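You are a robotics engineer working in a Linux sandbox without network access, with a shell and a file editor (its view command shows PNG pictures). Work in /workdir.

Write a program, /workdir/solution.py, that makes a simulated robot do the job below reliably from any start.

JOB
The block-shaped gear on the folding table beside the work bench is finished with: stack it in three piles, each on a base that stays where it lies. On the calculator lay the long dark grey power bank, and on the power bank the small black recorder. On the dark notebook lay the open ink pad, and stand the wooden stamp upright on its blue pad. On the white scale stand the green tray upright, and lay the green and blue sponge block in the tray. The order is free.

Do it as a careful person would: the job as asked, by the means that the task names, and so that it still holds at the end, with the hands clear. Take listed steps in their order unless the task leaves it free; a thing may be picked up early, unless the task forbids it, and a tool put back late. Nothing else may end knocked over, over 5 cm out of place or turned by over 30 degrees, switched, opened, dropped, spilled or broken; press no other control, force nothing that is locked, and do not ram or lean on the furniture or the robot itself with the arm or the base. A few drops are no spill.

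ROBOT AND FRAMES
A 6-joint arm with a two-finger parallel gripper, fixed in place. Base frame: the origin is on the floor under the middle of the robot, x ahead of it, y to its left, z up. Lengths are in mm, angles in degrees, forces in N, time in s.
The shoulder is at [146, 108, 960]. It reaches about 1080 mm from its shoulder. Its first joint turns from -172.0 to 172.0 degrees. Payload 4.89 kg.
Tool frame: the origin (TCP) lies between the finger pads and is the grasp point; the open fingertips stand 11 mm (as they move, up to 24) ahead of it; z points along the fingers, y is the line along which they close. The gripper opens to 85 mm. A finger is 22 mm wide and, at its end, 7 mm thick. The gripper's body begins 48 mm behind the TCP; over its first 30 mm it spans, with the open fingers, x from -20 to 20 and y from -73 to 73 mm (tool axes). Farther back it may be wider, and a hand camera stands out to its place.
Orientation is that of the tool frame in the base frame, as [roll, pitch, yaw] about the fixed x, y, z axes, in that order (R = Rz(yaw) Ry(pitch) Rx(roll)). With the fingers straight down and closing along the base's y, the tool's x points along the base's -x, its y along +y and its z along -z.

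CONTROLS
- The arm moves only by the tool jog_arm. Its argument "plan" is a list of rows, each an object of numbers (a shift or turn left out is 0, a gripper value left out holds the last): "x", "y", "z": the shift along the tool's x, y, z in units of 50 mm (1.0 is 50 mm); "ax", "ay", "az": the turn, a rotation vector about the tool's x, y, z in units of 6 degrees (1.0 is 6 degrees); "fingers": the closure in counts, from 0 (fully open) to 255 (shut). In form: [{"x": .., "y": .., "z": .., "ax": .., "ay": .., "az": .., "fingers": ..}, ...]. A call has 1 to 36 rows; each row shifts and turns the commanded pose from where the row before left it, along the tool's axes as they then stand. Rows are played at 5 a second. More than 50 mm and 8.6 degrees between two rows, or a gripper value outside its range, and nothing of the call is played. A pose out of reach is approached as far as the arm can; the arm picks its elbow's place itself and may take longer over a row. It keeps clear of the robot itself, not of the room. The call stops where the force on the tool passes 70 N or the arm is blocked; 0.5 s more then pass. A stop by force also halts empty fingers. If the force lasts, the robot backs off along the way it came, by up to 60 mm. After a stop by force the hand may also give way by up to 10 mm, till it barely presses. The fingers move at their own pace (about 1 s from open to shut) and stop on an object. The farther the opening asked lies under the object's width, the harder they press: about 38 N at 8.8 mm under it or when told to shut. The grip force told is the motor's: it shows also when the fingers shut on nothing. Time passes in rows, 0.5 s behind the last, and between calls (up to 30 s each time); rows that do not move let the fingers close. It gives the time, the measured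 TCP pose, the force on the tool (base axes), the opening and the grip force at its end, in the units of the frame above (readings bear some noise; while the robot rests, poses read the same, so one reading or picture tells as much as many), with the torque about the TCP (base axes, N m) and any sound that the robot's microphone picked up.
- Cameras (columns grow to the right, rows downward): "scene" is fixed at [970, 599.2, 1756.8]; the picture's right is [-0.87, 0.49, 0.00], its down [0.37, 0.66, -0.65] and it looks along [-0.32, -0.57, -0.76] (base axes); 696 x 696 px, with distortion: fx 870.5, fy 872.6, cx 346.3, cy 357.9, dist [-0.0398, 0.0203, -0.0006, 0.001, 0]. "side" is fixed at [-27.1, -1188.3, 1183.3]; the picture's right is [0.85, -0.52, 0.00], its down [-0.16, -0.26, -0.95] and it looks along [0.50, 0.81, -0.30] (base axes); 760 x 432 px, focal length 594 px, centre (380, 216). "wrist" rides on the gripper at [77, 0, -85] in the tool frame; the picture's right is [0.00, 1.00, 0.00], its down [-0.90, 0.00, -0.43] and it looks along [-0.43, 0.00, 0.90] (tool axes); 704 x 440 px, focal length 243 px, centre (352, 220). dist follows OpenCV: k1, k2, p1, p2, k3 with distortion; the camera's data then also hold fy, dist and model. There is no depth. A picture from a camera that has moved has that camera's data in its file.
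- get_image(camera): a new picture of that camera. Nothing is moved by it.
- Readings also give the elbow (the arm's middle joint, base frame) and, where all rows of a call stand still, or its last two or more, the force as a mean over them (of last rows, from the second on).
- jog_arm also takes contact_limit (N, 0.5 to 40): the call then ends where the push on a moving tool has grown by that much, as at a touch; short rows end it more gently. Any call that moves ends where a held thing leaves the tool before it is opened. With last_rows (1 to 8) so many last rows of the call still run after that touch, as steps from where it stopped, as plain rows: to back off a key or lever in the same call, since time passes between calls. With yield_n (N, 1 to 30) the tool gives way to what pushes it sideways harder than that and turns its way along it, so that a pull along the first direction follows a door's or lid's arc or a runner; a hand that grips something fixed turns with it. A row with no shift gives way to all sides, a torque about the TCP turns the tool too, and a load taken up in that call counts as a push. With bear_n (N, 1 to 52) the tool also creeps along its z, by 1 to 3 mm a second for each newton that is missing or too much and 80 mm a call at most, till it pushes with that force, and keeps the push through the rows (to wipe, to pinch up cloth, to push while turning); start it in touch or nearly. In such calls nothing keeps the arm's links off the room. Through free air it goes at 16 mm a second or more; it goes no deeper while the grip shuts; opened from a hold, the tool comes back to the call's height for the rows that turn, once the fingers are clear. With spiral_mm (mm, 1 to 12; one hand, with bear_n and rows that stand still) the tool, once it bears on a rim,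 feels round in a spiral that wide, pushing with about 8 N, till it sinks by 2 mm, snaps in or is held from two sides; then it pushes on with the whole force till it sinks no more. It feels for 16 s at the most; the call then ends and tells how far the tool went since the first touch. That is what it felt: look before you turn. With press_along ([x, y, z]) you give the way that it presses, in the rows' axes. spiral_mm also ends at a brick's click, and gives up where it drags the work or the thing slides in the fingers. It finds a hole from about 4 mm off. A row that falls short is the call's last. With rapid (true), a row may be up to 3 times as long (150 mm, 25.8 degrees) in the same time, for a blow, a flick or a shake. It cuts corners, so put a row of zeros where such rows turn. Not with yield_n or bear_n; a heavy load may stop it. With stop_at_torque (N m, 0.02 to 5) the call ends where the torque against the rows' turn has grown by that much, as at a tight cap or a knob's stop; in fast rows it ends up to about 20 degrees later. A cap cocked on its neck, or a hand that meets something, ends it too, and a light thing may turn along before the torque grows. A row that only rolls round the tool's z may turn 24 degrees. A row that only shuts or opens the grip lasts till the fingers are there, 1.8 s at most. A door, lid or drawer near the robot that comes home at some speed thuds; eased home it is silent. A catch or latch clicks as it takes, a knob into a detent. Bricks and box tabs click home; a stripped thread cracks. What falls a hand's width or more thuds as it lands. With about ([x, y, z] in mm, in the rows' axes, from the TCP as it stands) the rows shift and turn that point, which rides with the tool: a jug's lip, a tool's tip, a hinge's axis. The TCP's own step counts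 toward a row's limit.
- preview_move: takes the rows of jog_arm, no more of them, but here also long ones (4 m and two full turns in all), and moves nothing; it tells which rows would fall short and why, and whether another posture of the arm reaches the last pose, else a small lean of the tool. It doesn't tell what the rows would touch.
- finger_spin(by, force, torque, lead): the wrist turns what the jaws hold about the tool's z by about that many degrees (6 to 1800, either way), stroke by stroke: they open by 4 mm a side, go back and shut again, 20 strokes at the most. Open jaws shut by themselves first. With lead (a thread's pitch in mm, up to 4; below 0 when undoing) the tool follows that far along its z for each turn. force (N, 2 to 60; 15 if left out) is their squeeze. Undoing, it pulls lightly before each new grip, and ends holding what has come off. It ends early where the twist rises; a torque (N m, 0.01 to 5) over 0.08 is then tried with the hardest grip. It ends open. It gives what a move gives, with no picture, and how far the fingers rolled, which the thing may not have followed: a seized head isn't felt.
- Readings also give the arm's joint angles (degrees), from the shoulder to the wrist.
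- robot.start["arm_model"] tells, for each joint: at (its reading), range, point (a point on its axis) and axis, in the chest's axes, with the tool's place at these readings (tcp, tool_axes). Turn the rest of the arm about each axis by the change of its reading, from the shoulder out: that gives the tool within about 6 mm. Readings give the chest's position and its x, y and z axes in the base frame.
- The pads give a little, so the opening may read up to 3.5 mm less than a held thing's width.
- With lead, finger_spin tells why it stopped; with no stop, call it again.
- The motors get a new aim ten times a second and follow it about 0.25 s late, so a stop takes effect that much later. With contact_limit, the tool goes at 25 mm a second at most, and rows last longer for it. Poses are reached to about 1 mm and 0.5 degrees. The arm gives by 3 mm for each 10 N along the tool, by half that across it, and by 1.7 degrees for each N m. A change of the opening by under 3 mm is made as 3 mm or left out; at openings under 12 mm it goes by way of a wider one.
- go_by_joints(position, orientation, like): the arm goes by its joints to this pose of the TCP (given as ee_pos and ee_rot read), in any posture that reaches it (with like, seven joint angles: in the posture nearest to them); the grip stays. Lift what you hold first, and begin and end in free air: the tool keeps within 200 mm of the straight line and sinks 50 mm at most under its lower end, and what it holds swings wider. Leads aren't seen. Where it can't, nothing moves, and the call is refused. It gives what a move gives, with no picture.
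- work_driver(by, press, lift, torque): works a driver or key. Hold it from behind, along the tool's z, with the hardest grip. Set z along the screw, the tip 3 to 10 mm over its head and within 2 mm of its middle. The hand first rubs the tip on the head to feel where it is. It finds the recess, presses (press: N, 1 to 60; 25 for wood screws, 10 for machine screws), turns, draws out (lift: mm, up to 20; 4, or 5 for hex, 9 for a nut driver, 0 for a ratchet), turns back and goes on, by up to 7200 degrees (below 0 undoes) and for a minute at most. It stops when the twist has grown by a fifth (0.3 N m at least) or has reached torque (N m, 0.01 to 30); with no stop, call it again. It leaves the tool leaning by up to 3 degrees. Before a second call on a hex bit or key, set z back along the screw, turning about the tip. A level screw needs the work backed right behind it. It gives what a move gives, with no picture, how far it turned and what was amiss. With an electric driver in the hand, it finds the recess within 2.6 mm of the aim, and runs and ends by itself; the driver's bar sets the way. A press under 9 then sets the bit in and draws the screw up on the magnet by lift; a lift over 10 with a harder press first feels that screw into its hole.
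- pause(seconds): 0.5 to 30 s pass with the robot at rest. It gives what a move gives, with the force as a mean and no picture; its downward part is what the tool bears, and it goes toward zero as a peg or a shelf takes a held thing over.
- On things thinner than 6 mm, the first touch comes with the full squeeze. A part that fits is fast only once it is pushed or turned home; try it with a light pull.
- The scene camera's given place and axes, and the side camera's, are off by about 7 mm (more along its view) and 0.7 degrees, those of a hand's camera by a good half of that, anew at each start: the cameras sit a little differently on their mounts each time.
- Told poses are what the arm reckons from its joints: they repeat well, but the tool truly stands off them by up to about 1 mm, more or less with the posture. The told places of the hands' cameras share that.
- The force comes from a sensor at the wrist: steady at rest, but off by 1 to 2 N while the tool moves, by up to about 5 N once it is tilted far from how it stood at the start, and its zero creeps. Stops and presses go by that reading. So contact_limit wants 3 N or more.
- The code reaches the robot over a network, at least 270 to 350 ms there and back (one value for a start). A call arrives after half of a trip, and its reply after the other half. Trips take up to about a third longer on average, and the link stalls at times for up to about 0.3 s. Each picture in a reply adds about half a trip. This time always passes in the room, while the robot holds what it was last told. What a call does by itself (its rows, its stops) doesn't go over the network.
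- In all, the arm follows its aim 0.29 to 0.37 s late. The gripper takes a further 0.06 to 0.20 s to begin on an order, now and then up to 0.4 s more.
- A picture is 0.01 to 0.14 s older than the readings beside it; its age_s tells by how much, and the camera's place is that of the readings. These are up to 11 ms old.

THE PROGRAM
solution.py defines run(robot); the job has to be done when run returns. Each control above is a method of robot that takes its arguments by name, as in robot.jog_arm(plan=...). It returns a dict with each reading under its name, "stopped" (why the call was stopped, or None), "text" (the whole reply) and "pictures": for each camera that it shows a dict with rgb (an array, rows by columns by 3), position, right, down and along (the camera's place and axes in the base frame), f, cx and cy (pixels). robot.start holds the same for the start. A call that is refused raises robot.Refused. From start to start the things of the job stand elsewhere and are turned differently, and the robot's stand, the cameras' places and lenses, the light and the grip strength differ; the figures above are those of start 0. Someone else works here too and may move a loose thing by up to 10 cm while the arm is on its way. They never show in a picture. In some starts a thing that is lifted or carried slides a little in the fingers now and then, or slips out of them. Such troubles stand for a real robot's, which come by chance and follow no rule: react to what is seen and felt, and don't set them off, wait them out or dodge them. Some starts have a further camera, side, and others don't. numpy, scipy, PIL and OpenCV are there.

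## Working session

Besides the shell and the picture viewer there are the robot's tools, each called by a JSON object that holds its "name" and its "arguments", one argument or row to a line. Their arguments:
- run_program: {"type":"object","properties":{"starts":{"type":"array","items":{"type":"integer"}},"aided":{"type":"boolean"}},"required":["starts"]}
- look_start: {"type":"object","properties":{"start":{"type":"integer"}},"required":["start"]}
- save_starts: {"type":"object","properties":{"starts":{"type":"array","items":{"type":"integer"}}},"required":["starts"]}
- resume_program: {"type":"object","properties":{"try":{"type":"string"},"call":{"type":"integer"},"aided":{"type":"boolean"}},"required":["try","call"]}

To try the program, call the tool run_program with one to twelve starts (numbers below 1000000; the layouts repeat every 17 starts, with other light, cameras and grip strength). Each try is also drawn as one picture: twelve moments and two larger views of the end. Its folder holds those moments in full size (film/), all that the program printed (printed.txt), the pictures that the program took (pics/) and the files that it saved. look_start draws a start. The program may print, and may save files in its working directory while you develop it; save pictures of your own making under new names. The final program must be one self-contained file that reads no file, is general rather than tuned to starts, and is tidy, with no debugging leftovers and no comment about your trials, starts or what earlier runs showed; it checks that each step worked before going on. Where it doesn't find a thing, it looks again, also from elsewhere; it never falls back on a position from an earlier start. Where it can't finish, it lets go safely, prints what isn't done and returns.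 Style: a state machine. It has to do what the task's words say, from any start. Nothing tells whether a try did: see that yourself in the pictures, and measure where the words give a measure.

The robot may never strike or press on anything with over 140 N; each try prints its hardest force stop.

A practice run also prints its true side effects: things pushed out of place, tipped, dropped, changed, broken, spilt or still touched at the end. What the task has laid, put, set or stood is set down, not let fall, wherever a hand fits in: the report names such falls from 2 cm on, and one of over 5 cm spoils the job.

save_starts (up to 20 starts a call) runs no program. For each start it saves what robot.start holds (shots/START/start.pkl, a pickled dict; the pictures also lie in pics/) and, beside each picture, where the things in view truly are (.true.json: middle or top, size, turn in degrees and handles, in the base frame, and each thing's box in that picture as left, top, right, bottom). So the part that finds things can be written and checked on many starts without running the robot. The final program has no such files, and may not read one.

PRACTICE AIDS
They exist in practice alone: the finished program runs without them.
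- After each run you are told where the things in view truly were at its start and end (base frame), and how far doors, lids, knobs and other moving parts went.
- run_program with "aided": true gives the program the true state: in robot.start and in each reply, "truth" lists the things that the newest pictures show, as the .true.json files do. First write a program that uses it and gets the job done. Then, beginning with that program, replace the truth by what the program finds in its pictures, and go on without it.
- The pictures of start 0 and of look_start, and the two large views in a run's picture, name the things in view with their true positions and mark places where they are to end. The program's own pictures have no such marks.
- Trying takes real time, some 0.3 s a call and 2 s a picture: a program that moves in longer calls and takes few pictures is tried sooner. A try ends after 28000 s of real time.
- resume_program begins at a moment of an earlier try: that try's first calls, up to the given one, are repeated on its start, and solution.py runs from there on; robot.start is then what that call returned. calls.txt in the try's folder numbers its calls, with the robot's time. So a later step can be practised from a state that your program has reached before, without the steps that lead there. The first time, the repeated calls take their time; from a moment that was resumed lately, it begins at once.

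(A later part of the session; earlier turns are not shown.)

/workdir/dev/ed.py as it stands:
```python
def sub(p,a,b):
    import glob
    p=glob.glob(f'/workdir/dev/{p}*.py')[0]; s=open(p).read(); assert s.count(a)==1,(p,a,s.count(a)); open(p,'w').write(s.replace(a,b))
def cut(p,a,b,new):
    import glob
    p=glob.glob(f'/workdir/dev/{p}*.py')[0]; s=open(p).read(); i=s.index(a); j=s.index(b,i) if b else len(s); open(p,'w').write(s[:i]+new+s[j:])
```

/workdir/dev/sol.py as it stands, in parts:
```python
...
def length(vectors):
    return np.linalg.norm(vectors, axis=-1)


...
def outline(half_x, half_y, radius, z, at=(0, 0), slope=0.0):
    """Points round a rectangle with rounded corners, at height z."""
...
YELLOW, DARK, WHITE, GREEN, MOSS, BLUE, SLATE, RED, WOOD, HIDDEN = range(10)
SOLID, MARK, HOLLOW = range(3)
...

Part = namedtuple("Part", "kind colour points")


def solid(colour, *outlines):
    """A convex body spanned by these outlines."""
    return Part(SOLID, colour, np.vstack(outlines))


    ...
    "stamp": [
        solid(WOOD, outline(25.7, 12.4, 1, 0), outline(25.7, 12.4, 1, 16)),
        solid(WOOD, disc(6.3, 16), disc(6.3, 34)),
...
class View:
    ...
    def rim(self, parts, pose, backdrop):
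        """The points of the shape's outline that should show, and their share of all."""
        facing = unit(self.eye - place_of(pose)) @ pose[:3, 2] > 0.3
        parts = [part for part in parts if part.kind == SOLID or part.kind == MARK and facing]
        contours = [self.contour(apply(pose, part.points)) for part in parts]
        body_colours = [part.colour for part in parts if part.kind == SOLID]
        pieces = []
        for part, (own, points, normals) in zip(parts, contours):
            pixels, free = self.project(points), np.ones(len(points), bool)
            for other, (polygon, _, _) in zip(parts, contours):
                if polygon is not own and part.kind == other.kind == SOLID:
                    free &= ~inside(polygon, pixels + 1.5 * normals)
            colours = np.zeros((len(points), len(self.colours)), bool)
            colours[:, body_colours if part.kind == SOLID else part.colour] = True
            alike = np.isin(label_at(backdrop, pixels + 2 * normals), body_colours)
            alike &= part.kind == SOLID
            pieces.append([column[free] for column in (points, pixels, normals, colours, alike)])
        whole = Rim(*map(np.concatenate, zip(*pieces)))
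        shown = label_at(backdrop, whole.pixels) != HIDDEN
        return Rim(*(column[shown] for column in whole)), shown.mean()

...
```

```bash
cd /workdir; cat dev/p4_world.py
```

```text
# ---------------------------------------------------------------- the job

# A grip closes along the thing's y, turned by one of the yaws. The pads hold at (out, height),
# depth behind their tips and slanted like the faces they hold. The tool may lean about the
# closing line, slide along the pads and be drawn back. squeeze is the opening asked to hold.
Grip = namedtuple("Grip", "yaws out height depth slant width squeeze openings leans slides backs")

GRIPS = {
    "power bank": [Grip([90], 0, 17, 11, 0, 78, 68, [85], [0, 15, 30], [0, 15], [0, 4, 8])],
    "recorder": [Grip([90], 0, 18, 11, 0, 60, 50, [76, 69], [0, 15, 30], [0, 15], [0, 4, 9])],
    "sponge": [Grip([90], 0, 20, 8, 0, 52, 46, [77, 69], [0, 15, 30], [0, 12], [0, 4, 7])],
    "ink pad": [Grip([0], -35.5, 11, 5, 0, 72.5, 62, [85, 81], [0], [0, 12, 24], [0])],
    "stamp": [Grip(range(0, 180, 30), 0, 55, 17, 0, 28, 18, [52, 40], [0, 20, 45, 60, 70], [0],
                   [0, 4, 8])],
    "tray": [Grip([0, 180], 51, 24, 11, -10, 3, 0, [26, 16], [0, 15], [0, 20], [0, 5]),
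             Grip([90, 270], 66, 24, 11, -10, 3, 0, [26, 16], [0, 15], [0, 15], [0, 5])],
}

# The thing goes onto the seat, a pose on its base, at one of the offsets, and is to lie
# within the area, given by its half sizes.
Step = namedtuple("Step", "thing base seat area offsets")

STEPS = [
    Step("power bank", "calculator", rigid((0, 0, 15.7), (3.1, 0, 0)), (55, 102), [(0, 0)]),
    Step("recorder", "power bank", rigid((0, -12, 28)), (44, 65), [(0, 0)]),
    Step("sponge", "tray", rigid((0, 0, 4)), (68, 53), [(0, 0)]),
    Step("ink pad", "notebook", rigid((2.5, 0, 12)), (85, 112),
         list(product((0, -14, 14), (0, -14, 14, -28, 28)))),
    Step("stamp", "ink pad", rigid((0, -36, 14)), (49, 30.5), [(0, 0), (-14, 0), (14, 0)]),
    Step("tray", "scale", rigid((0, 18, 18)), (88, 88), [(0, 0)]),
]


def slack(step, on_seat):
    """How far within the area the thing stays at this pose, given from the seat."""
    corners = apply(on_seat, corners_of(SHAPES[step.thing]))
    return (step.area - abs(corners[:, :2])).min()


# ---------------------------------------------------------------- the room

CLEAR, CERTAIN, LIKELY, UNLIKELY = 0.7, 0.55, 0.36, 0.27
CLEARLY_BETTER = 0.16
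CLOSE_LOOK = 330
FAN_HEAD_HEIGHT, FAN_HEAD_RADIUS = 265, 142

Finding = namedtuple("Finding", "support share pose")


def merit(finding):
    return finding.support * ramp(finding.share, 0.2, 0.5)


class Table:
    """The yellow table top: a rectangle that is found in pictures."""

    def __init__(self, views, top):
        cell = 5.0
        flat = grid((0, -1300), (1400, 1300), cell)
        sights = [Sight(view, view.blank) for view in views]
        yellow = (overhead(sights, flat, top, YELLOW) > 0.1).astype(np.uint8)
        yellow = cv2.morphologyEx(yellow, cv2.MORPH_OPEN, np.ones((3, 3)))
        _, patches = cv2.connectedComponents(cv2.dilate(yellow, np.ones((9, 9))))
        nearness = yellow * ramp(length(flat), 1300, 700)
        patch = np.bincount(patches.ravel(), nearness.ravel()).argmax()
        middle, size, yaw = cv2.minAreaRect(flat[(patches == patch) & (yellow > 0)].astype("f4"))
        self.top, self.half = top, np.array(size) / 2
        self.pose = rigid((*middle, top), yaw * UP)
        self.parts = [solid(YELLOW, block(*np.outer(self.half, (-1, 1)), [0]))]

    def margin(self, points):
        """How far these points are within the table's edge."""
        local = (points[..., :2] - self.pose[:2, 3]) @ self.pose[:2, :2]
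        return (self.half - abs(local)).min(-1)

    def grid(self, cell):
        corners = apply(self.pose, corners_of(self.parts))[:, :2]
        return grid(corners.min(0) - 100, corners.max(0) + 100, cell)


class Thing:
    """What is known of a thing: its last pose, from how near, and whether it is still there."""

    def __init__(self, name):
        self.name, self.parts = name, SHAPES[name]
        self.pose, self.seen_from, self.missing = None, np.inf, True

    @property
    def corners(self):
        return apply(self.pose, corners_of(self.parts))

    @property
    def middle(self):
        return (self.corners.min(0) + self.corners.max(0)) / 2

    def carries(self, other):
        """Whether the other thing lies on this one."""
        footprint = cv2.convexHull(self.corners[:, :2].astype(np.float32))[:, 0]
        return (other.corners[:, 2].min() > self.corners[:, 2].min() + 2
                and inside(footprint, other.middle[:2]))


class Room:
    """The table and the things on it, as the pictures show them."""

    def __init__(self, table):
        self.table, self.held = table, []
        self.things = {name: Thing(name) for name in SHAPES}

    def others(self, *things):
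        """All things with a known pose but these."""
        return [other for other in self.things.values()
                if other.pose is not None and other not in things]

    def riders(self, thing):
        if thing.pose is None:
            return []
        return [other for other in self.others(thing, *self.held) if thing.carries(other)]

    def terrain(self, *without):
        return Terrain.of(self.others(*without, *self.held), self.table.top)

    def fan_head(self):
        fan = self.things["fan"].pose
        return None if fan is None else place_of(fan) + FAN_HEAD_HEIGHT * UP

    def sights(self, thing, views, top):
        """The views with their backdrops for a thing whose top is at about that height."""
        others = [other for other in self.others(thing) if not other.missing]
        others.sort(key=lambda other: other.corners[:, 2].max())
        sights = []
        for view in views:
            backdrop = view.blank.copy()
            view.paint(backdrop, self.table.parts, self.table.pose)
            for other in others:
                hides = other in self.held or other.corners[:, 2].max() > top + 5
                view.paint(backdrop, other.parts, other.pose, HIDDEN if hides else None)
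            backdrop[view.blank == HIDDEN] = HIDDEN
            sights.append(Sight(view, backdrop))
        return sights

    def judge(self, thing, pose, views, freedom, spans):
        """Fits the thing to the views, beginning at this pose."""
        sights = self.sights(thing, views, apply(pose, corners_of(thing.parts))[:, 2].max())
        pose = fit(thing.parts, pose, sights, freedom, spans)
        return Finding(*support(thing.parts, pose, sights), pose)

    def polish(self, thing, finding, views, margin):
        """This finding, unless a fit that begins a little aside beats it by the margin."""
        if finding.support > CLEAR:
            return finding
        pose, swing = finding.pose, np.degrees(22 / length(corners_of(thing.parts)[:, :2]).max())
        starts = [shifted(pose, by) for by in disc(9, 0)[::3]]
        starts += [turned(pose, share * swing * UP, place_of(pose)) for share in (-1, 1, 2)]
        rivals = [self.judge(thing, start, views, FLAT, NARROW) for start in starts]
        return max([finding] + rivals,
                   key=lambda one: one.support * one.share + margin * (one is finding))

    def note(self, thing, pose, views):
        """Takes the pose as the thing's; if it has moved, its riders have gone with it."""
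        if thing.pose is not None and length(place_of(pose) - place_of(thing.pose)) > 12:
            for rider in self.riders(thing):
                rider.pose, rider.seen_from = pose @ inverse(thing.pose) @ rider.pose, np.inf
        thing.pose, thing.missing = pose, False
        thing.seen_from = min(length(view.eye - thing.middle) for view in views)

    def candidates(self, thing, views, near):
        """Groups of rough poses for the thing: upright, on its base, and other ways up."""
        flat, sights = self.table.grid(4.0), self.sights(thing, views, np.inf)
        allowed = self.table.margin(flat) > 0
        if near:
            allowed &= length(flat - thing.middle[:2]) < 150
        yield likely_poses(thing.parts, rigid(), sights, flat, self.table.top, allowed)
        for step in STEPS:
            base = self.things[step.base]
            if step.thing == thing.name and not base.missing:
                yield [base.pose @ step.seat @ rigid(turn=yaw * UP) for yaw in range(0, 360, 30)]
        for turn in OTHER_RESTS.get(thing.name, []):
            yield likely_poses(thing.parts, rigid(turn=turn), sights, flat, self.table.top, allowed)

    def search(self, thing, views, near):
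        """The best finding of the thing near its last place or all over the table."""
        terrain = self.terrain(thing, *self.riders(thing))

        def at_rest(pose):
            for spans in (WIDE, NARROW):
                finding = self.judge(thing, terrain.settle(thing.parts, pose), views, FLAT, spans)
                pose = finding.pose
            return finding

        findings = [at_rest(thing.pose)] if near else []
        for poses in self.candidates(thing, views, near):
            findings += map(at_rest, poses)
            if max(map(merit, findings)) > CERTAIN:
                break
        findings.sort(key=merit, reverse=True)
        best = self.polish(thing, findings[0], views, 0)
        if near and len(views) > 1 and (best.support < CERTAIN or tilt_of(best.pose) > 5):
            for start in findings[:3]:
                leaning = self.judge(thing, start.pose, views, LOOSE, WIDE + NARROW)
                best = max(best, leaning._replace(support=leaning.support - 0.04), key=merit)
        return best

    def find(self, thing, views, near):
        """Seeks the thing and notes where it is, or may be; tells how sure that is."""
        best = self.search(thing, views, near)
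        thing.missing = True
        if merit(best) > LIKELY:
            self.note(thing, best.pose, views)
        elif thing.pose is None or not near and merit(best) > UNLIKELY:
            thing.pose = best.pose
        return merit(best)

    def refit(self, thing, view):
        """The finding of the thing close to where it is thought to be."""
        finding = self.judge(thing, thing.pose, [view], FLAT, NARROW)
        rough = CLOSE_LOOK < thing.seen_from < np.inf
        return self.polish(thing, finding, [view], 0 if rough else CLEARLY_BETTER)

    def confirm(self, thing, view):
        """Checks that the thing is where it was, and follows it if it is seen to have moved."""
        finding = self.refit(thing, view)
        if finding.support < CERTAIN:
            rival = self.search(thing, [view], near=True)
            if merit(rival) > max(finding.support + CLEARLY_BETTER, LIKELY):
                finding = rival
        thing.missing = True
        if finding.support > UNLIKELY:
            self.note(thing, finding.pose, [view])

    def update(self, view, focus=None):
        """Confirms the thing in focus and checks each other thing that the view shows well."""
        if focus and not focus.missing:
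            self.confirm(focus, view)
        for thing in sorted(self.others(focus, *self.held), key=lambda thing: -thing.middle[2]):
            sightline = view.eye - thing.middle
            if thing.missing or length(sightline) > 420 or unit(sightline)[2] < 0.72:
                continue
            before = self.judge(thing, thing.pose, [view], FLAT, ())
            if before.share < 0.45:
                continue
            after = self.refit(thing, view)
            clearer = after.share > 0.7 and length(sightline) < thing.seen_from
            if after.support > LIKELY and (clearer or after.support > before.support + 0.25):
                self.note(thing, after.pose, [view])
            elif after.support < UNLIKELY and not self.riders(thing):
                thing.missing = True
```

```bash
cd /workdir; cat dev/p5_arm.py dev/p6_plan.py
```

```text
# ---------------------------------------------------------------- the arm

DOWN = rigid(turn=(0, 180, 0))
CAMERA_ON_TOOL = np.array([77.0, 0.0, -85.0])

Posture = namedtuple("Posture", "heading reach roll bend wrist")


def tool_poses(coordinates):
    """Tool poses from rows of x, y, z, yaw and the lean about x and y."""
    rows = np.reshape(coordinates, (-1, 6))
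    yaw = Rotation.from_rotvec(rows[:, 3:4] * UP, degrees=True)
    lean = Rotation.from_rotvec(np.c_[rows[:, 4:], np.zeros(len(rows))], degrees=True)
    poses = np.tile(np.eye(4), (len(rows), 1, 1))
    poses[:, :3, :3], poses[:, :3, 3] = (lean * yaw).as_matrix() @ DOWN[:3, :3], rows[:, :3]
    return poses.reshape(*np.shape(coordinates)[:-1], 4, 4)


def evenly(spans):
    """The times at which these spans begin and end, and even ticks at most 1 apart."""
    times = np.r_[0, np.cumsum(spans + 1e-6)]
    return times, np.linspace(0, times[-1], int(times[-1]) + 2)


def paced(poses, step):
    """Evenly spaced poses along a line of them, at most a step or 7 degrees apart."""
    places, turns = place_of(poses), Rotation.from_matrix(poses[:, :3, :3])
    angles = np.degrees((turns[1:] * turns[:-1].inv()).magnitude())
    times, ticks = evenly(np.maximum(length(np.diff(places, axis=0)) / step, angles / 7))
    return list(map(rigid, interp1d(times, places, axis=0)(ticks),
                    Slerp(times, turns)(ticks).as_rotvec(degrees=True)))


class Arm:
    """Moves the robot and keeps its latest readings."""

    def __init__(self, robot):
        self.robot, self.reading = robot, robot.start
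        self.shoulder = np.add(robot.start["chest position"], robot.start["arm_model"]["point"][0])

    @property
    def tool(self):
        turn = Rotation.from_euler("xyz", self.reading["ee_rot"], degrees=True)
        return rigid(self.reading["ee_pos"], turn.as_rotvec(degrees=True))

    @property
    def opening(self):
        return min(self.reading["width"], FULL_OPENING)

    def posture(self, tools):
        """How the arm stands for these tool poses, with points along its wrist."""
        axis = tools[..., :3, 2]
        centre = place_of(tools) - 242 * axis
        out = centre - self.shoulder
        heading = (np.arctan2(out[..., 1], out[..., 0])
                   - np.arcsin(np.minimum(134 / length(out[..., :2]), 1)))
        left = np.stack([-np.sin(heading), np.cos(heading), 0 * heading], -1)
        link = unit(np.cross(left, axis))
        joint = centre + 100 * link
        roll = np.arctan2((link * tools[..., :3, 1]).sum(-1), (link * tools[..., :3, 0]).sum(-1))
        wrist = [centre + 60 * axis, centre, centre - 50 * axis]
        wrist += [joint - offset * left for offset in (0, 65, 127, 160)]
        return Posture(np.degrees(heading), length(joint - 134 * left - self.shoulder),
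                       np.degrees(roll), abs((axis * left).sum(-1)), np.stack(wrist, -2))

    def coordinates(self, tool):
        """The inverse of tool_poses, with the yaw that the last joint reaches."""
        sine = np.cross(-UP, tool[:3, 2])
        lean = unit(sine) * np.degrees(np.arctan2(length(sine), -tool[2, 2]))
        yaw = turn_of(rigid(turn=-lean) @ tool @ DOWN)[2]
        heading = self.posture(tool).heading
        return np.array([*place_of(tool), heading + wrap(yaw - heading), *lean[:2]])

    def move(self, *poses, step, **options):
        """Moves through these poses, a step a row; tells whether nothing stopped the arm."""
        poses, rows = paced(np.array([self.tool, *poses]), step), []
        for before, after in zip(poses, poses[1:]):
            change = inverse(before) @ after
            values = np.r_[place_of(change) / 50, turn_of(change) / 6].tolist()
            rows.append(dict(zip(("x", "y", "z", "ax", "ay", "az"), values)))
        return all(self.jog(rows[first:first + 36], **options) for first in range(0, len(rows), 36))

    def jog(self, rows, **options):
        try:
            self.reading = self.robot.jog_arm(plan=rows, **options)
        except self.robot.Refused as refusal:
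            print("A move was refused:", refusal)
            return False
        return not self.reading["stopped"]

    def set_opening(self, opening):
        if abs(opening - self.opening) > 0.8:
            self.jog([{"fingers": round(255 * (1 - opening / FULL_OPENING))}])

    @property
    def holding(self):
        """Whether the fingers press on something that is between them."""
        return (self.reading["grasp_force"] > 1.5 and self.opening > 1.2
                and "left the tool" not in (self.reading["stopped"] or ""))

    def picture(self):
        return self.robot.get_image(camera="wrist")["pictures"]["wrist"]


# ---------------------------------------------------------------- planning

BLOCKED = 1e3
ROUTE_CELL = 12.0

# A hold is the tool's pose in the thing's frame; a stance is where the fingers close or open.
Hold = namedtuple("Hold", "grip pose")
Stance = namedtuple("Stance", "tool opening")


def cheapest(options, complete):
    """The best of (cost, option) pairs, once complete has added its (cost, result) to each."""
    best = BLOCKED, None
    for cost, option in sorted(options, key=lambda pair: pair[0]):
        if cost >= best[0]:
            break
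        more, result = complete(option)
        if cost + more < best[0]:
            best = cost + more, result
    return best


def holds_of(name):
    """All ways to hold a thing, as (cost, hold) pairs."""
    def both_ways(values):
        return sorted({sign * value for value in values for sign in (1, -1)})

    for grip in GRIPS[name]:
        for yaw, lean, slide, back, flip in product(
                grip.yaws, both_ways(grip.leans), both_ways(grip.slides), grip.backs, (0, 180)):
            ahead = grip.depth - tip_reach(grip.width) - back
            pose = (rigid(turn=yaw * UP) @ rigid((slide, grip.out, grip.height), (grip.slant, 0, 0))
                    @ DOWN @ rigid(turn=(0, lean, 0)) @ rigid((0, 0, ahead), flip * UP))
            yield 0.5 * abs(slide) + 2 * back, Hold(grip, pose)


def way_out(tool):
    """The most upward direction in which the pads slide off what is between them."""
    return unit(UP - tool[2, 1] * tool[:3, 1])


class Planner:
    """Chooses holds, viewpoints and routes that keep clear of the things and of the fan."""

    def __init__(self, arm, room):
        self.arm, self.room = arm, room

    def strain(self, tools):
        """The cost of these tool poses for the arm's reach, its joints and the fan's head."""
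        posture = self.arm.posture(tools)
        cost = (30 * ramp(posture.reach, 760, 810) ** 2 + 12 * ramp(abs(posture.roll), 80, 160)
                + 30 * length(tools[..., :3, 2] + UP))
        low = posture.wrist[..., 2].min(-1) < self.room.table.top + 100
        blocked = (posture.reach > 810) | (abs(posture.roll) > 160) | (posture.bend > 0.95) | low
        head = self.room.fan_head()
        if head is not None:
            gap = np.minimum(length(posture.wrist - head).min(-1) - 45,
                             length(apply(tools, HAND_HULL) - head).min(-1)) - FAN_HEAD_RADIUS
            cost += 40 * ramp(gap, 50, 0) ** 2
            blocked |= gap < 0
        return cost + BLOCKED * blocked

    def effort(self, start, goals):
        """The cost of rolling the tool from one pose to others and of coming down to them."""
        roll = abs(self.arm.posture(goals).roll - self.arm.posture(start).roll)
        return 0.03 * roll + np.maximum(self.strain(goals), self.strain(shifted(goals, 70 * UP)))

    def stance(self, tool, grip, terrains):
        """The best opening with which to close or open at this pose: (cost, stance)."""
        def crowding(opening):
            points = apply(tool, hand_points(opening, 12))
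            return sum(cost for cost, terrain in terrains if terrain.gap(points) < 2)

        aside = self.room.table.margin(self.arm.posture(tool).wrist[1]) < -100
        if aside or abs(tool[2, 1]) > 0.7:
            return BLOCKED, None
        closed = crowding(grip.width)
        return cheapest([(4 * rank, opening) for rank, opening in enumerate(grip.openings)],
                        lambda opening: (max(closed, crowding(opening)), Stance(tool, opening)))

    def surroundings(self, *without):
        """The terrain at three margins, each with the cost of touching it."""
        terrain = self.room.terrain(*without)
        return [(BLOCKED, terrain), (25, terrain.widened(2)), (8, terrain.widened(6))]

    def seats(self, step):
        """Poses for the thing on its base, as (cost, pose) pairs."""
        seat = self.room.things[step.base].pose @ step.seat
        goals = []
        for yaw, offset in product(range(0, 360, 15), step.offsets):
            on_seat = rigid((*offset, 0), yaw * UP)
            if slack(step, on_seat) > 5:
                askew = 15 * abs(np.sin(np.radians(2 * yaw)))
                goals.append((askew + 0.6 * length(offset) + max(0, 18 - slack(step, on_seat)),
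                              seat @ on_seat))
        return goals

    def free_places(self, thing):
        """Poses for the thing on the bare table near where it is, as (cost, pose) pairs."""
        table, terrain = self.room.table, self.room.terrain(thing).widened(10)
        spots = table.grid(25.0).reshape(-1, 2)
        spots = spots[np.argsort(length(spots - thing.middle[:2]))[:500]]
        points, goals = cloud(thing.parts, 12), []
        for rank, turn in enumerate([(0, 0, 0)] + OTHER_RESTS.get(thing.name, [])[:1]):
            for yaw in range(0, 360, 20):
                lying = rigid(turn=yaw * UP) @ rigid(turn=turn)
                turned_points = apply(lying, points)
                covered = spots[:, None] + turned_points[:, :2]
                free = ((terrain.under(covered).max(1) <= table.top)
                        & (table.margin(covered).min(1) > 20))
                z = table.top - turned_points[:, 2].min()
                goals += [(150 * rank + 0.1 * length(spot - thing.middle[:2]),
                           shifted(lying, (*spot, z))) for spot in spots[free][:24:4]]
        return goals

    def putting(self, hold, start, goals, terrains):
        """The best of the goals for a thing held so: (cost, stance)."""
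        if not goals:
            return BLOCKED, None
        tools = np.array([pose for _, pose in goals]) @ hold.pose
        costs = [cost for cost, _ in goals] + self.effort(start, tools)
        return cheapest(zip(costs, tools), lambda tool: self.stance(tool, hold.grip, terrains))

    def taking(self, thing, goals, failed):
        """The best hold that also serves for one of the goals, with its stance, or None."""
        terrains = self.surroundings(thing)
        cleared = self.surroundings(thing, *self.room.riders(thing))
        costs, holds = zip(*holds_of(thing.name))
        tools = thing.pose @ np.array([hold.pose for hold in holds])
        costs = costs + self.effort(self.arm.tool, tools)
        for tool in failed:
            costs += 20 * (length(tools[:, :3] - tool[:3]).max(-1) < 6)

        def complete(hold):
            cost, stance = self.stance(thing.pose @ hold.pose, hold.grip, terrains)
            if stance is not None:
                cost += self.putting(hold, stance.tool, goals, cleared)[0]
            return cost, (hold, stance)

        return cheapest(zip(costs, holds), complete)[1]

    def viewpoint(self, target, distance, earlier=()):
        """A tool pose that shows the target from that far, not from near earlier eyes."""
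        ahead = CAMERA_ON_TOOL + distance * unit(np.array([-0.2, 0, 1]))
        tools = np.array([rigid(target, yaw * UP) @ DOWN @ rigid(turn=lean) @ rigid(-ahead)
                          for yaw in range(0, 360, 15)
                          for lean in product((0, -15, 15), (0, -15, 15, 30), [0])])
        eyes = apply(tools, [CAMERA_ON_TOOL])[:, 0]
        costs = self.effort(self.arm.tool, tools) + 60 * (1 - unit(eyes - target)[:, 2])
        for eye in earlier:
            costs += 40 * ramp(length(eyes - eye), 130, 30)
        return tools[costs.argmin()]

    def stations(self, height):
        """Tool poses along the table's near edge, from which all of it is seen."""
        table = self.room.table
        short, long = np.argsort(table.half)
        inward = table.pose[:3, short] * np.sign(table.pose[:3, short] @ place_of(table.pose))
        middle = place_of(table.pose) + (120 - table.half[short]) * inward + height * UP
        yaw = np.degrees(np.arctan2(inward[1], inward[0]))
        tools = tool_poses([[*middle + along * table.pose[:3, long], yaw, 0, 0]
                            for along in np.linspace(-1, 1, 4) * (table.half[long] - 180)])
        return list(tools[self.strain(tools) < 30])

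    def raised(self, coordinates, terrain):
        """The coordinates at a safe height: high for the empty hand, low for a load."""
        tools, top = tool_poses(coordinates), self.room.table.top
        hand = apply(tools, hand_points(round(self.arm.opening), 18))
        tips = hand[..., 2].min(-1)
        if self.room.held:
            load = apply(tools, self.load())
            bottom, gap = load[..., 2].min(-1), terrain.gap(load)
            clear_if_dropped = np.maximum(load[..., 2].max(-1) - tips + 4, 20) - gap
            rise = np.max([8 - terrain.gap(hand), 13 - gap,
                           np.minimum(clear_if_dropped, top + 44 - bottom)], 0)
        else:
            rise = np.max([25 - terrain.gap(hand), top + 95 - tips, 0 * tips], 0)
        return coordinates + np.eye(6)[2] * rise[..., None]

    def load(self):
        """Points throughout the held thing, in the tool frame."""
        thing = self.room.held[0]
        return apply(inverse(self.arm.tool) @ thing.pose, cloud(thing.parts, 14))

    def route(self, goal):
        """Tool poses at a safe height, from above where the tool is to above the goal."""
        terrain = self.room.terrain().widened(12)
        ends = np.array([self.arm.coordinates(self.arm.tool), self.arm.coordinates(goal)])
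        around = grid(ends[:, :2].min(0) - 200, ends[:, :2].max(0) + 200, ROUTE_CELL).reshape(-1, 2)
        behind, ahead = (length(around - end[:2])[:, None] + 1e-6 for end in ends)
        between = (ahead * ends[0] + behind * ends[1]) / (behind + ahead)
        spots = np.vstack([ends, np.c_[around, between[:, 2:]]])
        tools = tool_poses(self.raised(spots, terrain))
        costs = 1 + 0.3 * self.strain(tools)
        if self.room.held:
            costs += self.hazard(apply(tools, self.load()), terrain)
        way = spots[cheapest_way(spots[:, :2], costs)]
        way[1:-1] = (way[:-2] + 2 * way[1:-1] + way[2:]) / 4
        steps = np.diff(way, axis=0)
        times, ticks = evenly(np.maximum(length(steps[:, :2]) / 10, length(steps[:, 3:]) / 4))
        way = self.raised(interp1d(times, way, axis=0)(ticks), terrain)
        way[:, 2] = maximum_filter1d(way[:, 2], 3)
        return list(tool_poses(way))

    def hazard(self, points, terrain):
        """The cost of a load brushing past things here, or slipping out and landing badly."""
        beneath, table = terrain.under(points), self.room.table
        cost = (0.3 * beneath.std(-1) + 12 * ramp(points[..., 2].min(-1) - table.top, 44, 70)
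                + 40 * ramp(table.margin(points.mean(-2)), 55, -15) ** 2
                + sum(3 * ramp(terrain.widened(more).gap(points), 8, 0) for more in (8, 16)))
        for thing in self.room.others(*self.room.held):
            if thing.name in BUTTONS:
                button = apply(thing.pose, BUTTONS[thing.name])
                cost += 4 * (length(points[..., :2] - button[:2]).min(-1) < 20)
        return cost


def cheapest_way(spots, costs):
    """The indices of the cheapest chain of neighbouring spots, from the first to the second."""
    here, there = KDTree(spots).query_pairs(2.3 * ROUTE_CELL, output_type="ndarray").T
    weights = (length(spots[here] - spots[there]) + 1) * (costs[here] + costs[there])
    links = coo_matrix((weights, (here, there)), (len(spots),) * 2)
    _, onward = dijkstra(links, directed=False, indices=1, return_predecessors=True)
    way = [0]
    while way[-1] != 1:
        way.append(onward[way[-1]])
    return way
```

```bash
cd /workdir; cat dev/p7_machine.py; cat dev/build.sh dev/drop.py dev/t_stamp.py dev/ev2.sh
```

```text
# ---------------------------------------------------------------- the state machine

TABLE_TOP = 700.0
SURVEY_HEIGHTS = (300, 220, 260)
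TRAVEL_STEP, CARRY_STEP, LIFT_STEP, REACH_STEP, TOUCH_STEP = 45, 24, 10, 3.5, 1.8
MAX_ATTEMPTS, MAX_SEARCHES, MAX_STATES = 10, 3, 600


class State(Enum):
    SURVEY = auto()
    CHOOSE = auto()
    LOCATE = auto()
    APPROACH = auto()
    REACH = auto()
    GRIP = auto()
    CARRY = auto()
    SET_DOWN = auto()
    RELEASE = auto()
    INSPECT = auto()
    FINISHED = auto()


class Job:
    """Each state is a method of the same name that returns the next state."""

    def __init__(self, robot):
        self.arm, pictures = Arm(robot), robot.start["pictures"]
        self.start_views = [View(pictures["scene"]), View(pictures["wrist"], tool=self.arm.tool)]
        self.room = Room(Table(self.start_views, TABLE_TOP))
        self.room.find(self.room.things["fan"], self.start_views, near=False)
        self.planner = Planner(self.arm, self.room)
        self.mount, self.surveys, self.inspected = None, 0, False
        self.attempts, self.searches = Counter(), Counter()
        self.thing = self.step = self.hold = self.stance = None
        self.failed, self.in_hand = [], []

    # ------------------------------------------------------------ helpers

    def move(self, *poses, step, **options):
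        """Moves the arm, and with it what it holds."""
        arrived = self.arm.move(*poses, step=step, **options)
        for thing, in_hand in zip(self.room.held, self.in_hand):
            thing.pose = self.arm.tool @ in_hand
        return arrived

    def travel(self, goal):
        """Takes the empty hand up, over the things and down to the goal."""
        path = self.planner.route(goal)
        if path[0][2, 3] > self.arm.tool[2, 3] + 10:
            self.move(path[0], step=CARRY_STEP)
        return self.move(*path, step=TRAVEL_STEP)

    def look(self, focus=None):
        view = View(self.arm.picture(), self.mount, self.arm.tool, self.arm.opening)
        self.room.update(view, focus)
        return view

    def clear_of_thing(self, tool):
        """This pose drawn back till the fingertips are above the thing."""
        tips = apply(tool, corners_of(pad_shapes(self.stance.opening)))[:, 2].min()
        rise = max(self.thing.corners[:, 2].max() + 15 - tips, 0)
        return shifted(tool, way_out(tool) * rise / way_out(tool)[2])

    def goals(self):
        """Where the thing may go: onto its base or, without a step, onto the bare table."""
        return self.planner.seats(self.step) if self.step else self.planner.free_places(self.thing)

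    def things_of(self, step):
        return self.room.things[step.thing], self.room.things[step.base]

    def is_done(self, step):
        thing, base = self.things_of(step)
        if thing.missing or base.missing:
            return False
        on_seat = inverse(base.pose @ step.seat) @ thing.pose
        return slack(step, on_seat) > 0 and tilt_of(on_seat) < 8 and abs(on_seat[2, 3]) < 7

    def begin(self, step):
        """Takes on the step, or first the clearing away of what lies in its way."""
        thing, base = self.things_of(step)
        earlier = STEPS[:STEPS.index(step)]
        along = [other.thing for other in earlier if other.base == step.thing]
        in_way = [rider for rider in self.room.riders(thing) + self.room.riders(base)
                  if rider is not thing and rider.name in GRIPS and rider.name not in along]
        self.thing, self.step = thing, step
        if in_way:
            self.thing, self.step = max(in_way, key=lambda rider: rider.middle[2]), None
        self.attempts[step.thing] += 1
        self.inspected = False

    # ------------------------------------------------------------ states

    def survey(self):
        """Looks at the whole table from along its near edge and seeks all that is missing."""
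        height, tools, pictures = SURVEY_HEIGHTS[self.surveys % len(SURVEY_HEIGHTS)], [], []
        self.surveys += 1
        self.arm.set_opening(FULL_OPENING)
        for _ in range(7):
            ahead = [station for station in self.planner.stations(height)
                     if all(length(place_of(station - tool)) > 130 for tool in tools)]
            if not ahead:
                break
            self.travel(min(ahead, key=lambda station: station[1, 3]))
            tools.append(self.arm.tool)
            pictures.append(self.arm.picture())
            mount = measure_mount(pictures, tools[0]) if self.surveys == 1 else self.mount
            views = [View(picture, mount, tool) for picture, tool in zip(pictures, tools)]
            self.mount = mount
            if self.surveys == 1:
                self.room.table = Table(self.start_views + views, TABLE_TOP)
        if self.surveys == 1:
            self.room.table = Table(views, TABLE_TOP)
        for thing in self.room.things.values():
            if thing.missing or self.surveys == 1:
                self.room.find(thing, views, near=False)
        return State.CHOOSE

    def choose(self):
        """Picks the first step that isn't done, once all before it has been seen to be."""
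        for thing in self.room.things.values():
            if thing.missing and self.searches[thing.name] < MAX_SEARCHES:
                self.thing = thing
                return State.LOCATE
        undone = []
        for step in STEPS:
            thing, base = self.things_of(step)
            if not (thing.missing or base.missing):
                for sought in (base, thing):
                    if sought.seen_from > CLOSE_LOOK:
                        self.thing = sought
                        return State.LOCATE
                if self.is_done(step):
                    continue
                ready = step.base not in undone and tilt_of(base.pose) < 8
                if ready and self.attempts[step.thing] < MAX_ATTEMPTS:
                    self.begin(step)
                    return State.APPROACH
            undone.append(step.thing)
        return State.FINISHED if self.inspected else State.INSPECT

    def locate(self):
        """Looks at a thing from near by, and from more sides if it isn't where it was."""
        thing, views = self.thing, []
        for distance in (240, 270, 220):
            eyes = [view.eye for view in views]
            self.travel(self.planner.viewpoint(thing.middle, distance, eyes))
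            self.arm.set_opening(FULL_OPENING)
            views.append(self.look(thing))
            if len(views) == 1 and not thing.missing:
                break
            if self.room.find(thing, views, near=True) > CERTAIN and len(views) > 1:
                break
        if thing.missing:
            self.searches[thing.name] += 1
            return State.SURVEY
        return State.CHOOSE

    def approach(self):
        """Brings the open fingers above the thing and aims them by a picture from there."""
        for looks in range(4):
            plan = self.planner.taking(self.thing, self.goals(), self.failed)
            if plan is None and self.step:
                self.step = None
                plan = self.planner.taking(self.thing, self.goals(), self.failed)
            if plan is None:
                self.thing.missing = True
                break
            self.hold, self.stance = plan
            above = self.clear_of_thing(self.stance.tool)
            miss = inverse(self.arm.tool) @ above
            if looks and length(place_of(miss)) < 18 and length(turn_of(miss)) < 18:
                self.arm.set_opening(self.stance.opening)
                return State.REACH if self.move(above, step=LIFT_STEP) else State.CHOOSE
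            if not (self.travel(above) and self.move(above, step=CARRY_STEP / 2, contact_limit=8)):
                self.thing.missing = True
                break
            self.look(self.thing)
            if self.thing.missing:
                break
        return State.CHOOSE

    def reach(self):
        """Lowers the fingers round the thing and makes sure that it is still there."""
        self.move(self.stance.tool, step=REACH_STEP, contact_limit=6)
        if length(place_of(self.arm.tool - self.stance.tool)) < 4.5:
            self.look(self.thing)
            miss = inverse(self.arm.tool) @ self.thing.pose @ self.hold.pose
            if not self.thing.missing and length(place_of(miss)) < 7:
                return State.GRIP
        self.failed.append(self.stance.tool)
        return State.RELEASE

    def grip(self):
        """Closes the fingers and checks by their opening what they hold."""
        grip, thing = self.hold.grip, self.thing
        self.arm.set_opening(grip.squeeze)
        if not self.arm.holding or self.arm.opening > grip.width + 5.5:
            self.failed.append(self.stance.tool)
            return State.RELEASE
        self.room.held = [thing] + self.room.riders(thing)
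        self.in_hand = [inverse(thing.pose @ self.hold.pose) @ held.pose for held in self.room.held]
        self.failed = []
        return State.CARRY

    def carry(self):
        """Carries the thing low to above its goal, with a look at the base on the way."""
        for leg in range(5):
            terrains = self.planner.surroundings()
            _, stance = self.planner.putting(self.hold, self.arm.tool, self.goals(), terrains)
            if stance is None or self.step and self.things_of(self.step)[1].missing:
                if self.step is None:
                    break
                self.step = None
                continue
            self.stance = stance
            miss = inverse(self.arm.tool) @ stance.tool
            if leg and length(place_of(self.arm.tool - stance.tool)[:2]) < 2.5:
                if length(turn_of(miss)) < 3:
                    break
            path = self.planner.route(stance.tool)
            if leg == 0:
                self.move(path[0], step=LIFT_STEP)
            if self.arm.holding:
                self.move(*(path[:-12] if len(path) > 24 else path), step=CARRY_STEP)
            if not self.arm.holding:
                return State.RELEASE
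            self.look()
        return State.SET_DOWN

    def set_down(self):
        """Lowers the thing till it is felt to stand."""
        depth = self.thing.corners[:, 2].min() - self.room.table.top + 5
        self.move(shifted(self.arm.tool, -depth * UP), step=TOUCH_STEP, contact_limit=4)
        return State.RELEASE

    def release(self):
        """Opens the fingers and draws them away; what they held has to be seen again."""
        in_doubt = not (self.room.held and self.arm.holding)
        self.arm.set_opening(self.stance.opening)
        while self.room.held:
            thing = self.room.held[0]
            thing.pose = self.room.terrain().settle(thing.parts, thing.pose)
            thing.seen_from = np.inf
            self.room.held.remove(thing)
        self.thing.missing = in_doubt
        self.move(self.clear_of_thing(self.arm.tool), step=LIFT_STEP)
        return State.CHOOSE

    def inspect(self):
        """Has everything that was stacked looked at once more."""
        for step in STEPS:
            self.room.things[step.thing].seen_from = np.inf
        self.inspected = True
        return State.CHOOSE

    def finish(self):
        """Lets go of anything still held and takes the hand well clear."""
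        if self.room.held:
            self.set_down()
            self.release()
        for station in self.planner.stations(SURVEY_HEIGHTS[0])[-2:-1]:
            self.travel(station)


def run(robot):
    job, state = Job(robot), State.SURVEY
    for _ in range(MAX_STATES):
        state = getattr(job, state.name.lower())()
        if state is State.FINISHED:
            break
    job.finish()
    undone = [step for step in STEPS if not job.is_done(step)]
    for step in undone:
        print(f"Not done: the {step.thing} is not in its place on the {step.base}.")
    if not undone:
        print("All three piles are stacked.")
#!/bin/bash
# build.sh [dev|final] [extra hook files]
cd /workdir; cat dev/p[0-9]_*.py > dev/sol.py
if [ "$1" = dev ]; then shift; cat dev/sol.py dev/hooks.py "$@" > solution.py; fi
if [ "$1" = final ]; then cp dev/sol.py solution.py; fi
awk 'length>100{print "long line " FNR}' dev/sol.py

# practice only: lets go of things in mid-carry
import random as _random
_DROPS=dict(_DROPS_)
_rng=_random.Random()
_jog=_Robot.jog_arm; _state=[None,None]
_wrap(Job,'carry',lambda *a:_state.__setitem__(0,None),lambda j:_state.__setitem__(0,_rng.uniform(*_DROPS[j.thing.name].pop()) if _DROPS.get(j.thing.name) and j.step else None) or _state.__setitem__(1,j.arm.tool[:2,3].copy()))
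def _dropjog(s,plan,**k):
    if _state[0] is None or k or 'fingers' in plan[0]: return _jog(s,plan,**k)
    j=_J[0]; T=j.arm.tool; goal=j.stance.tool[:2,3]; whole=length(goal-_state[1])
    for i,row in enumerate(plan):
        T=T@rigid([50*row[a] for a in 'xyz'],[6*row[a] for a in('ax','ay','az')])
        if length(T[:2,3]-goal)<(1-_state[0])*whole:
            w=j.hold.grip.width+(22 if j.thing.name=='sponge' else 6); c=max(0,round(255*(1-w/85.1)))
            plan=[dict(r) for r in plan[:i+3]]; plan[max(i-1,0)]['fingers']=c; _p('    DROP',j.thing.name,round(_state[0],2)); _state[0]=None
            r=dict(_jog(s,plan)); 
            if r['grasp_force']>1.5: r=dict(_jog(s,[{'fingers':c}]))
            r['stopped']='the held thing left the tool'; return r
    return _jog(s,plan,**k)
_Robot.jog_arm=_dropjog
from t_replay import *
os.chdir('/workdir'); ims=[]
for a in sys.argv[1:]:
    run,k=a.split(':'); k=int(k); R=rec(run); d=R[k-1]; v=vw(d,R[-1]['mount']); r=room_of({**d,'belief':d['after']}); th=r.things['stamp']
    f=r.judge(th,th.pose,[v],FLAT,NARROW); P=f.pose; S=r.sights(th,[v],apply(P,corners_of(th.parts))[:,2].max())[0]
    c=v.project(apply(P,[(0,0,30)]))[0]; w,h=110,80; o=c-(np.array([w,h])-1)/2; c=tuple(map(float,c))
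    a_=cv2.resize(cv2.getRectSubPix(big(v,1),(w,h),c),None,fx=3,fy=3,interpolation=cv2.INTER_CUBIC); b=cv2.resize(cv2.getRectSubPix(cv2.cvtColor((v.colours[WOOD]*255).astype(np.uint8),cv2.COLOR_GRAY2BGR),(w,h),c),None,fx=3,fy=3)
    rim,sh=v.rim(th.parts,P,S.backdrop); sp=v.pixels_for(1.5,P); off,s=v.edges(rim,1.5*sp,S.backdrop)
    for p,oo,ss in zip(rim.pixels,off,s):
        q=ss*np.exp(-.5*(oo/sp)**2); cv2.circle(b,tuple(np.int32((p-o)*3+1).tolist()),3,(0,int(min(255,q*400)),int(max(0,255-q*400))),-1)
    cv2.putText(a_,f'{f.support:.2f}',(5,18),0,.6,(0,0,0),2); ims.append(np.vstack([a_,b]))
sheet(ims,4)
#!/bin/bash
# compact story of the troubles in runs
for r in "$@"; do echo "== $r"; python3 - $r <<'P'
import re,sys
st='';last={}
for l in open(f'/workdir/{sys.argv[1]}/out.txt'):
    s=' '.join(l.split())
    if re.match(r'^[A-Z]',l): st=' '.join(s.split(' cpu')[0].split()[:2])
    if 'picture' in s: p=s.split()[-1]
    m=re.search(r'F \[(.*?)\]',s); F=max(abs(float(x)) for x in m[1].split(',')) if m else 0
    if 'left the' in s: print(f'[{st}] slip',re.search(r'\[.*?\]',s)[0])
    elif 'DROP' in s or 'Error' in s or 'Trace' in s: print(f'[{st}]',s)
    elif 'MISSING' in s and 'find' in s: print(f'[{st}] p{p}',s[:110])
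    elif 'CHANGE' in s and not st.startswith('LOCATE'): print(f'[{st}]',s.replace('.0',''))
    elif s.startswith('find') and 'True' in s and ' 1 0.' not in s: print(f'  p{p}',s.replace('.0,',',').replace('truetilt','tt')[5:])
    elif 'stopped' in s and not st.startswith('SET_DOWN'): print(f'[{st}] STOP',s[:100],s.split('stopped')[1][:50])
    elif F>2.5 and st.split()[0] in('LOCATE','APPROACH','SURVEY','INSPECT') or F>12: print(f'[{st}] FORCE',s[:110])
    elif s.startswith('APPROACH') and 'None' in s: print(s)
    elif s.startswith('SURVEY') and 'None None' not in s: print(s)
    elif s.startswith('taking') and s.endswith('None'): print(s)
P
done
```

```bash
cd /workdir; cat dev/t_replay.py dev/t_search.py dev/t_false.py dev/t_survey.py; dev/ev2.sh runs/012_start3{0,1,2,3} | cut -c1-200
```

```text
from lv2 import *
import re,collections
def focus_cases(run):
    out=[];k=0
    for l in open(f'/workdir/runs/{run}/out.txt'):
        m=re.search(r'picture (\d+)',l)
        if m: k=int(m[1])
        m=re.match(r'\s+\* ([a-z ]+?) \d',l)
        if m: out.append((k,m[1]))
    return out
def perr(n,P,T):
    c=np.array([2.5,0,0]) if n=='notebook' else np.zeros(3)
    return length((apply(P,c)-apply(T,c))[:2]), abs(error(n,T,P)[3]+90)%180-90
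if __name__=='__main__':
    os.chdir('/workdir'); St=collections.defaultdict(list)
    for run in sys.argv[1:]:
        R=rec(run)
        for k,n in focus_cases(run):
            d=R[k-1]; T=true_poses(d['truth']).get(n)
            if T is None or n not in d['belief']: continue
            r=room_of(d); th=r.things[n]
            if perr(n,th.pose,T[0])[0]>16 or abs(th.pose[2,3]-T[0][2,3])>8: continue
            v=vw(d); r.update(v,th); e,y=perr(n,th.pose,T[0]); f=r.judge(th,th.pose,[v],FLAT,())
            St[n].append((e,abs(y),f.support))
            if e>4 or abs(y)>5 or th.missing: print(run,k,n,round(e,1),round(y,1),f'{f.support:.2f}/{f.share:.2f}',th.missing)
    for n,a in St.items(): a=np.array(a); print(f'{n:11}',len(a),'err',a[:,0].mean().round(1),a[:,0].max().round(1),'yaw',a[:,1].max().round(1),'support',np.percentile(a[:,2],[0,10,50]).round(2))
"""t_search.py N thing... : near searches from a displaced prior on logged pictures"""
from t_replay import *
import random
from multiprocessing import Pool
os.chdir('/workdir')
def cases(n):
    out=[]
    for run in sorted(os.listdir('runs')):
        if run<'006' or not os.path.exists(f'runs/{run}/log.jsonl'): continue
        L=[json.loads(l) for l in open(f'runs/{run}/log.jsonl')]
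        for k,(d,e) in enumerate(zip(L,L[1:])):
            if d['mount'] is None or n in d['held'] or n not in e['belief'] or not d['truth']: continue
            TP=true_poses(d['truth']); T=TP.get(n); P=np.array(e['belief'][n][0])
            if T is None or perr(n,P,T[0])[0]>5 or abs(P[2,3]-T[0][2,3])>6: continue
            if any(m in TP and m not in d['held'] and m in e['belief'] and perr(m,np.array(e['belief'][m][0]),TP[m][0])[0]>10 for m in SHAPES): continue
            tool=rigid(d['pos'],Rotation.from_euler('xyz',d['rot'],degrees=True).as_rotvec(degrees=True)); s=apply(tool,[CAMERA_ON_TOOL])[0]-P[:3,3]
            if 200<length(s)<310 and unit(s)[2]>0.8 and not d['held']: out.append((run,k,n,P[2,3]>702))
    random.Random(1).shuffle(out); return out
def one(c):
    run,k,n,up=c; R=rec(run); d=R[k]; r=room_of({**d,'belief':d['after']}); th=r.things[n]; P=th.pose.copy(); v=vw(d)
    t=r.judge(th,P,[v],FLAT,NARROW)
    if t.share<0.7: return None
    rng=np.random.default_rng(k); a=rng.uniform(0,7); riders=r.riders(th)
    if riders: return None
    th.pose=shifted(P,(50*np.cos(a),50*np.sin(a),0)); f=r.search(th,[v],True); e,y=perr(n,f.pose,P)
    return (run,k+1,n,up,merit(t),merit(f),e,abs(y))
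if __name__=='__main__':
    N=int(sys.argv[1])
    with Pool(2) as p:
        for n in sys.argv[2:]:
            n=[x for x in SHAPES if x.startswith(n)][0]; C=cases(n)
            for up in (False,True):
                res=[x for x in p.map(one,[c for c in C if c[3]==up][:N]) if x]
                if not res: continue
                bad=[x for x in res if x[6]>8 or x[7]>10]
                print(f'{n:11} up={up} n={len(res)} bad={len(bad)} true merit',np.percentile([x[4] for x in res],[0,10,50]).round(2),' '.join(f'{x[0][:3]}_{x[0][9:]}:{x[1]}({x[4]:.2f}<{x[5]:.2f} e{x[6]:.0f})' for x in bad[:4]),flush=True)
"""merits of near searches in pictures that don't hold the thing there"""
from t_replay import *
import random
from multiprocessing import Pool
os.chdir('/workdir')
def one(c):
    run,k,n=c; R=rec(run); d=R[k]
    if d['held'] or 'tray' not in d['belief']: return None
    r=room_of({**d,'belief':d['after']}); th=r.things[n]; v=vw(d); ray=v.camera[:3,2]*0.97-v.camera[:3,1]*0.23; spot=v.eye+ray*(700-v.eye[2])/ray[2]
    if not 200<length(spot-v.eye)<340 or r.riders(th) or any(t.missing for t in r.things.values()): return None
    P=th.pose.copy()
    if length(P[:2,3]-spot[:2])<230: return None
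    th.pose=rigid(spot); f=r.search(th,[v],True)
    if length(f.pose[:2,3]-P[:2,3])<60: return None
    return merit(f),run,k+1
if __name__=='__main__':
    runs=[r for r in sorted(os.listdir('runs')) if r>='007' and os.path.exists(f'runs/{r}/log.jsonl')]; rg=random.Random(0)
    with Pool(2) as p:
        for n in sys.argv[1:]:
            n=[x for x in SHAPES if x.startswith(n)][0]
            res=sorted(x for x in p.map(one,[(rg.choice(runs),rg.randrange(4,36),n) for _ in range(170)]) if x)
            print(n,len(res),np.percentile([x[0] for x in res],[50,90]).round(2),[(round(float(a),2),b,c) for a,b,c in res[-3:]],flush=True)
"""t_survey.py thing : global search on the first survey of every run"""
from t_replay import *
from multiprocessing import Pool
os.chdir('/workdir')
def one(a):
    run,n=a; R=rec(run); k=next(i for i,d in enumerate(R) if 'tray' in d['belief']); d=R[k]; r=room_of(d); th=r.things[n]; th.pose=None; th.missing=True
    views=[vw(e,d['mount']) for e in R[:k]]; T={}
    for e in R[:k]: T.update(true_poses(e['truth']))
    f=r.search(th,views,False); t=r.judge(th,T[n][0],views,FLAT,(3,2,1))
    return f"{run[9:]}:{merit(f):.2f}"+(f"(e{perr(n,f.pose,T[n][0])[0]:.0f} y{perr(n,f.pose,T[n][0])[1]:.0f} tilt{tilt_of(f.pose):.0f} true {merit(t):.2f})" if perr(n,f.pose,T[n][0])[0]>5 or abs(perr(n,f.pose,T[n][0])[1])>10 or tilt_of(f.pose)>10 else '')
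if __name__=='__main__':
    runs=[r for r in sorted(os.listdir('runs')) if r>='006' and os.path.exists(f'runs/{r}/log.jsonl') and json.loads(open(f'runs/{r}/log.jsonl').readline())['truth']]
    with Pool(2) as p:
        for n in sys.argv[1:]: n=[x for x in SHAPES if x.startswith(n)][0]; print(n,' '.join(p.map(one,[(r,n) for r in runs])))
== runs/012_start30
[CARRY stamp] DROP stamp 0.41
  p30 stamp True 2 0.38 at [686, 218, 712.0] tilt 88 err [-1.1, 1, -0.6] yaw 0.1 tt 88
  p31 stamp True 3 0.36 at [686, 218, 712.0] tilt 88 err [-0.9, 0.7, -0.6] yaw 0.1 tt 88
[CARRY stamp] DROP stamp 0.9
  p36 stamp True 2 0.59 at [872, 204, 726.0] tilt 89 err [-0.4, 0.7, -5.6] yaw 0.2 tt 88
taking stamp None
taking stamp None
  p38 stamp True 2 0.67 at [872, 204, 730.0] tilt 88 err [-0.7, 1.1, -0.5] yaw -0.2 tt 88
[APPROACH stamp] CHANGE rubber stamp [843, 220, 732] -> [771, 197, 732] 88
[LOCATE stamp] FORCE #152 jog 1 [925.6, 162.9, 846.9] [-180.0, 60.0, -179.7] F [1.2, -2.4, -3.0] w 52.5 0.0 t 335.9
== runs/012_start31
[CARRY power] slip [589.8, -59.8, 746.6]
  p8 power bank True 2 0.80 at [590, -59, 700.0] tilt 0 err [-1, 0.6, -0.0] yaw 0.2 tt 0
[CARRY recorder] slip [685.7, -167.9, 783.6]
  p16 recorder True 2 0.73 at [644, -173, 707.0] tilt 9 err [-0.4, 0.2, 0.2] yaw 1.4 tt 9
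[CARRY stamp] DROP stamp 0.32
  p37 stamp True 2 0.55 at [618, 97, 700.0] tilt 0 err [-0.1, 0.8, -0.0] yaw 0.2 tt 0
  p38 stamp True 3 0.55 at [618, 96, 700.0] tilt 0 err [-0.4, 0.5, -0.0] yaw 0.1 tt 0
[CARRY stamp] DROP stamp 0.84
  p43 stamp True 2 0.70 at [840, 53, 724.0] tilt 72 err [-1.5, 0.6, -0.7] yaw -0.2 tt 73
== runs/012_start32
[CARRY stamp] DROP stamp 0.78
  p31 stamp True 2 0.61 at [831, 183, 726.0] tilt 58 err [1.4, -0.8, -2.1] yaw 1.0 tt 59
[CARRY stamp] DROP stamp 0.81
  p35 stamp True 2 0.69 at [906, 168, 726.0] tilt 0 err [0.8, -1.2, -1.0] yaw 0.9 tt 0
== runs/012_start33
[CARRY recorder] slip [703.9, -95.9, 783.6]
  p13 recorder True 2 0.75 at [640, -110, 700.0] tilt 0 err [1.5, -0.1, 0.0] yaw -0.2 tt 0
[CARRY ink] slip [581.2, 58.9, 760.7]
  p28 ink pad True 2 0.76 at [586, -10, 700.0] tilt 0 err [0.5, 1.3, 0.5] yaw -0.1 tt 0
[CARRY stamp] DROP stamp 0.42
  p38 stamp True 2 0.68 at [714, 170, 730.0] tilt 88 err [1.2, 0.2, -0.6] yaw 0.3 tt 88
[CARRY stamp] DROP stamp 0.76
  p42 stamp True 2 0.73 at [863, 124, 712.0] tilt 0 err [2.3, -1.1, -1.0] yaw 1.0 tt 0
```

```bash
cd /workdir/dev; python - <<'E'
from ed import *
sub('p2','Part = namedtuple("Part", "kind colour points")','Part = namedtuple("Part", "kind colour points trim", defaults=[()])')
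sub('p2','''def solid(colour, *outlines):
    """A convex body spanned by these outlines."""
    return Part(SOLID, colour, np.vstack(outlines))''','''def solid(colour, *outlines, trim=()):
    """A convex body spanned by these outlines; its edges may also show the trim's colours."""
    return Part(SOLID, colour, np.vstack(outlines), trim)''')
sub('p2','solid(WOOD, outline(25.7, 12.4, 1, 0), outline(25.7, 12.4, 1, 16)),','solid(WOOD, outline(25.7, 12.4, 1, 0), outline(25.7, 12.4, 1, 16), trim=(WHITE, RED)),')
sub('p3','''            colours[:, body_colours if part.kind == SOLID else part.colour] = True''','''            colours[:, [*body_colours, *part.trim] if part.kind == SOLID else part.colour] = True''')
sub('p4','''                best = max(best, leaning._replace(support=leaning.support - 0.04), key=merit)''','''                if length(leaning.pose[2, :3] - start.pose[2, :3]) > 0.07:
                    best = max(best, leaning._replace(support=leaning.support - 0.04), key=merit)''')
E
bash build.sh; python t_stamp.py 012_start30:29 012_start30:30 012_start30:31 012_start30:32 012_start31:36 012_start31:37 012_start33:37 012_start31:42
```

```text
(no output)
```

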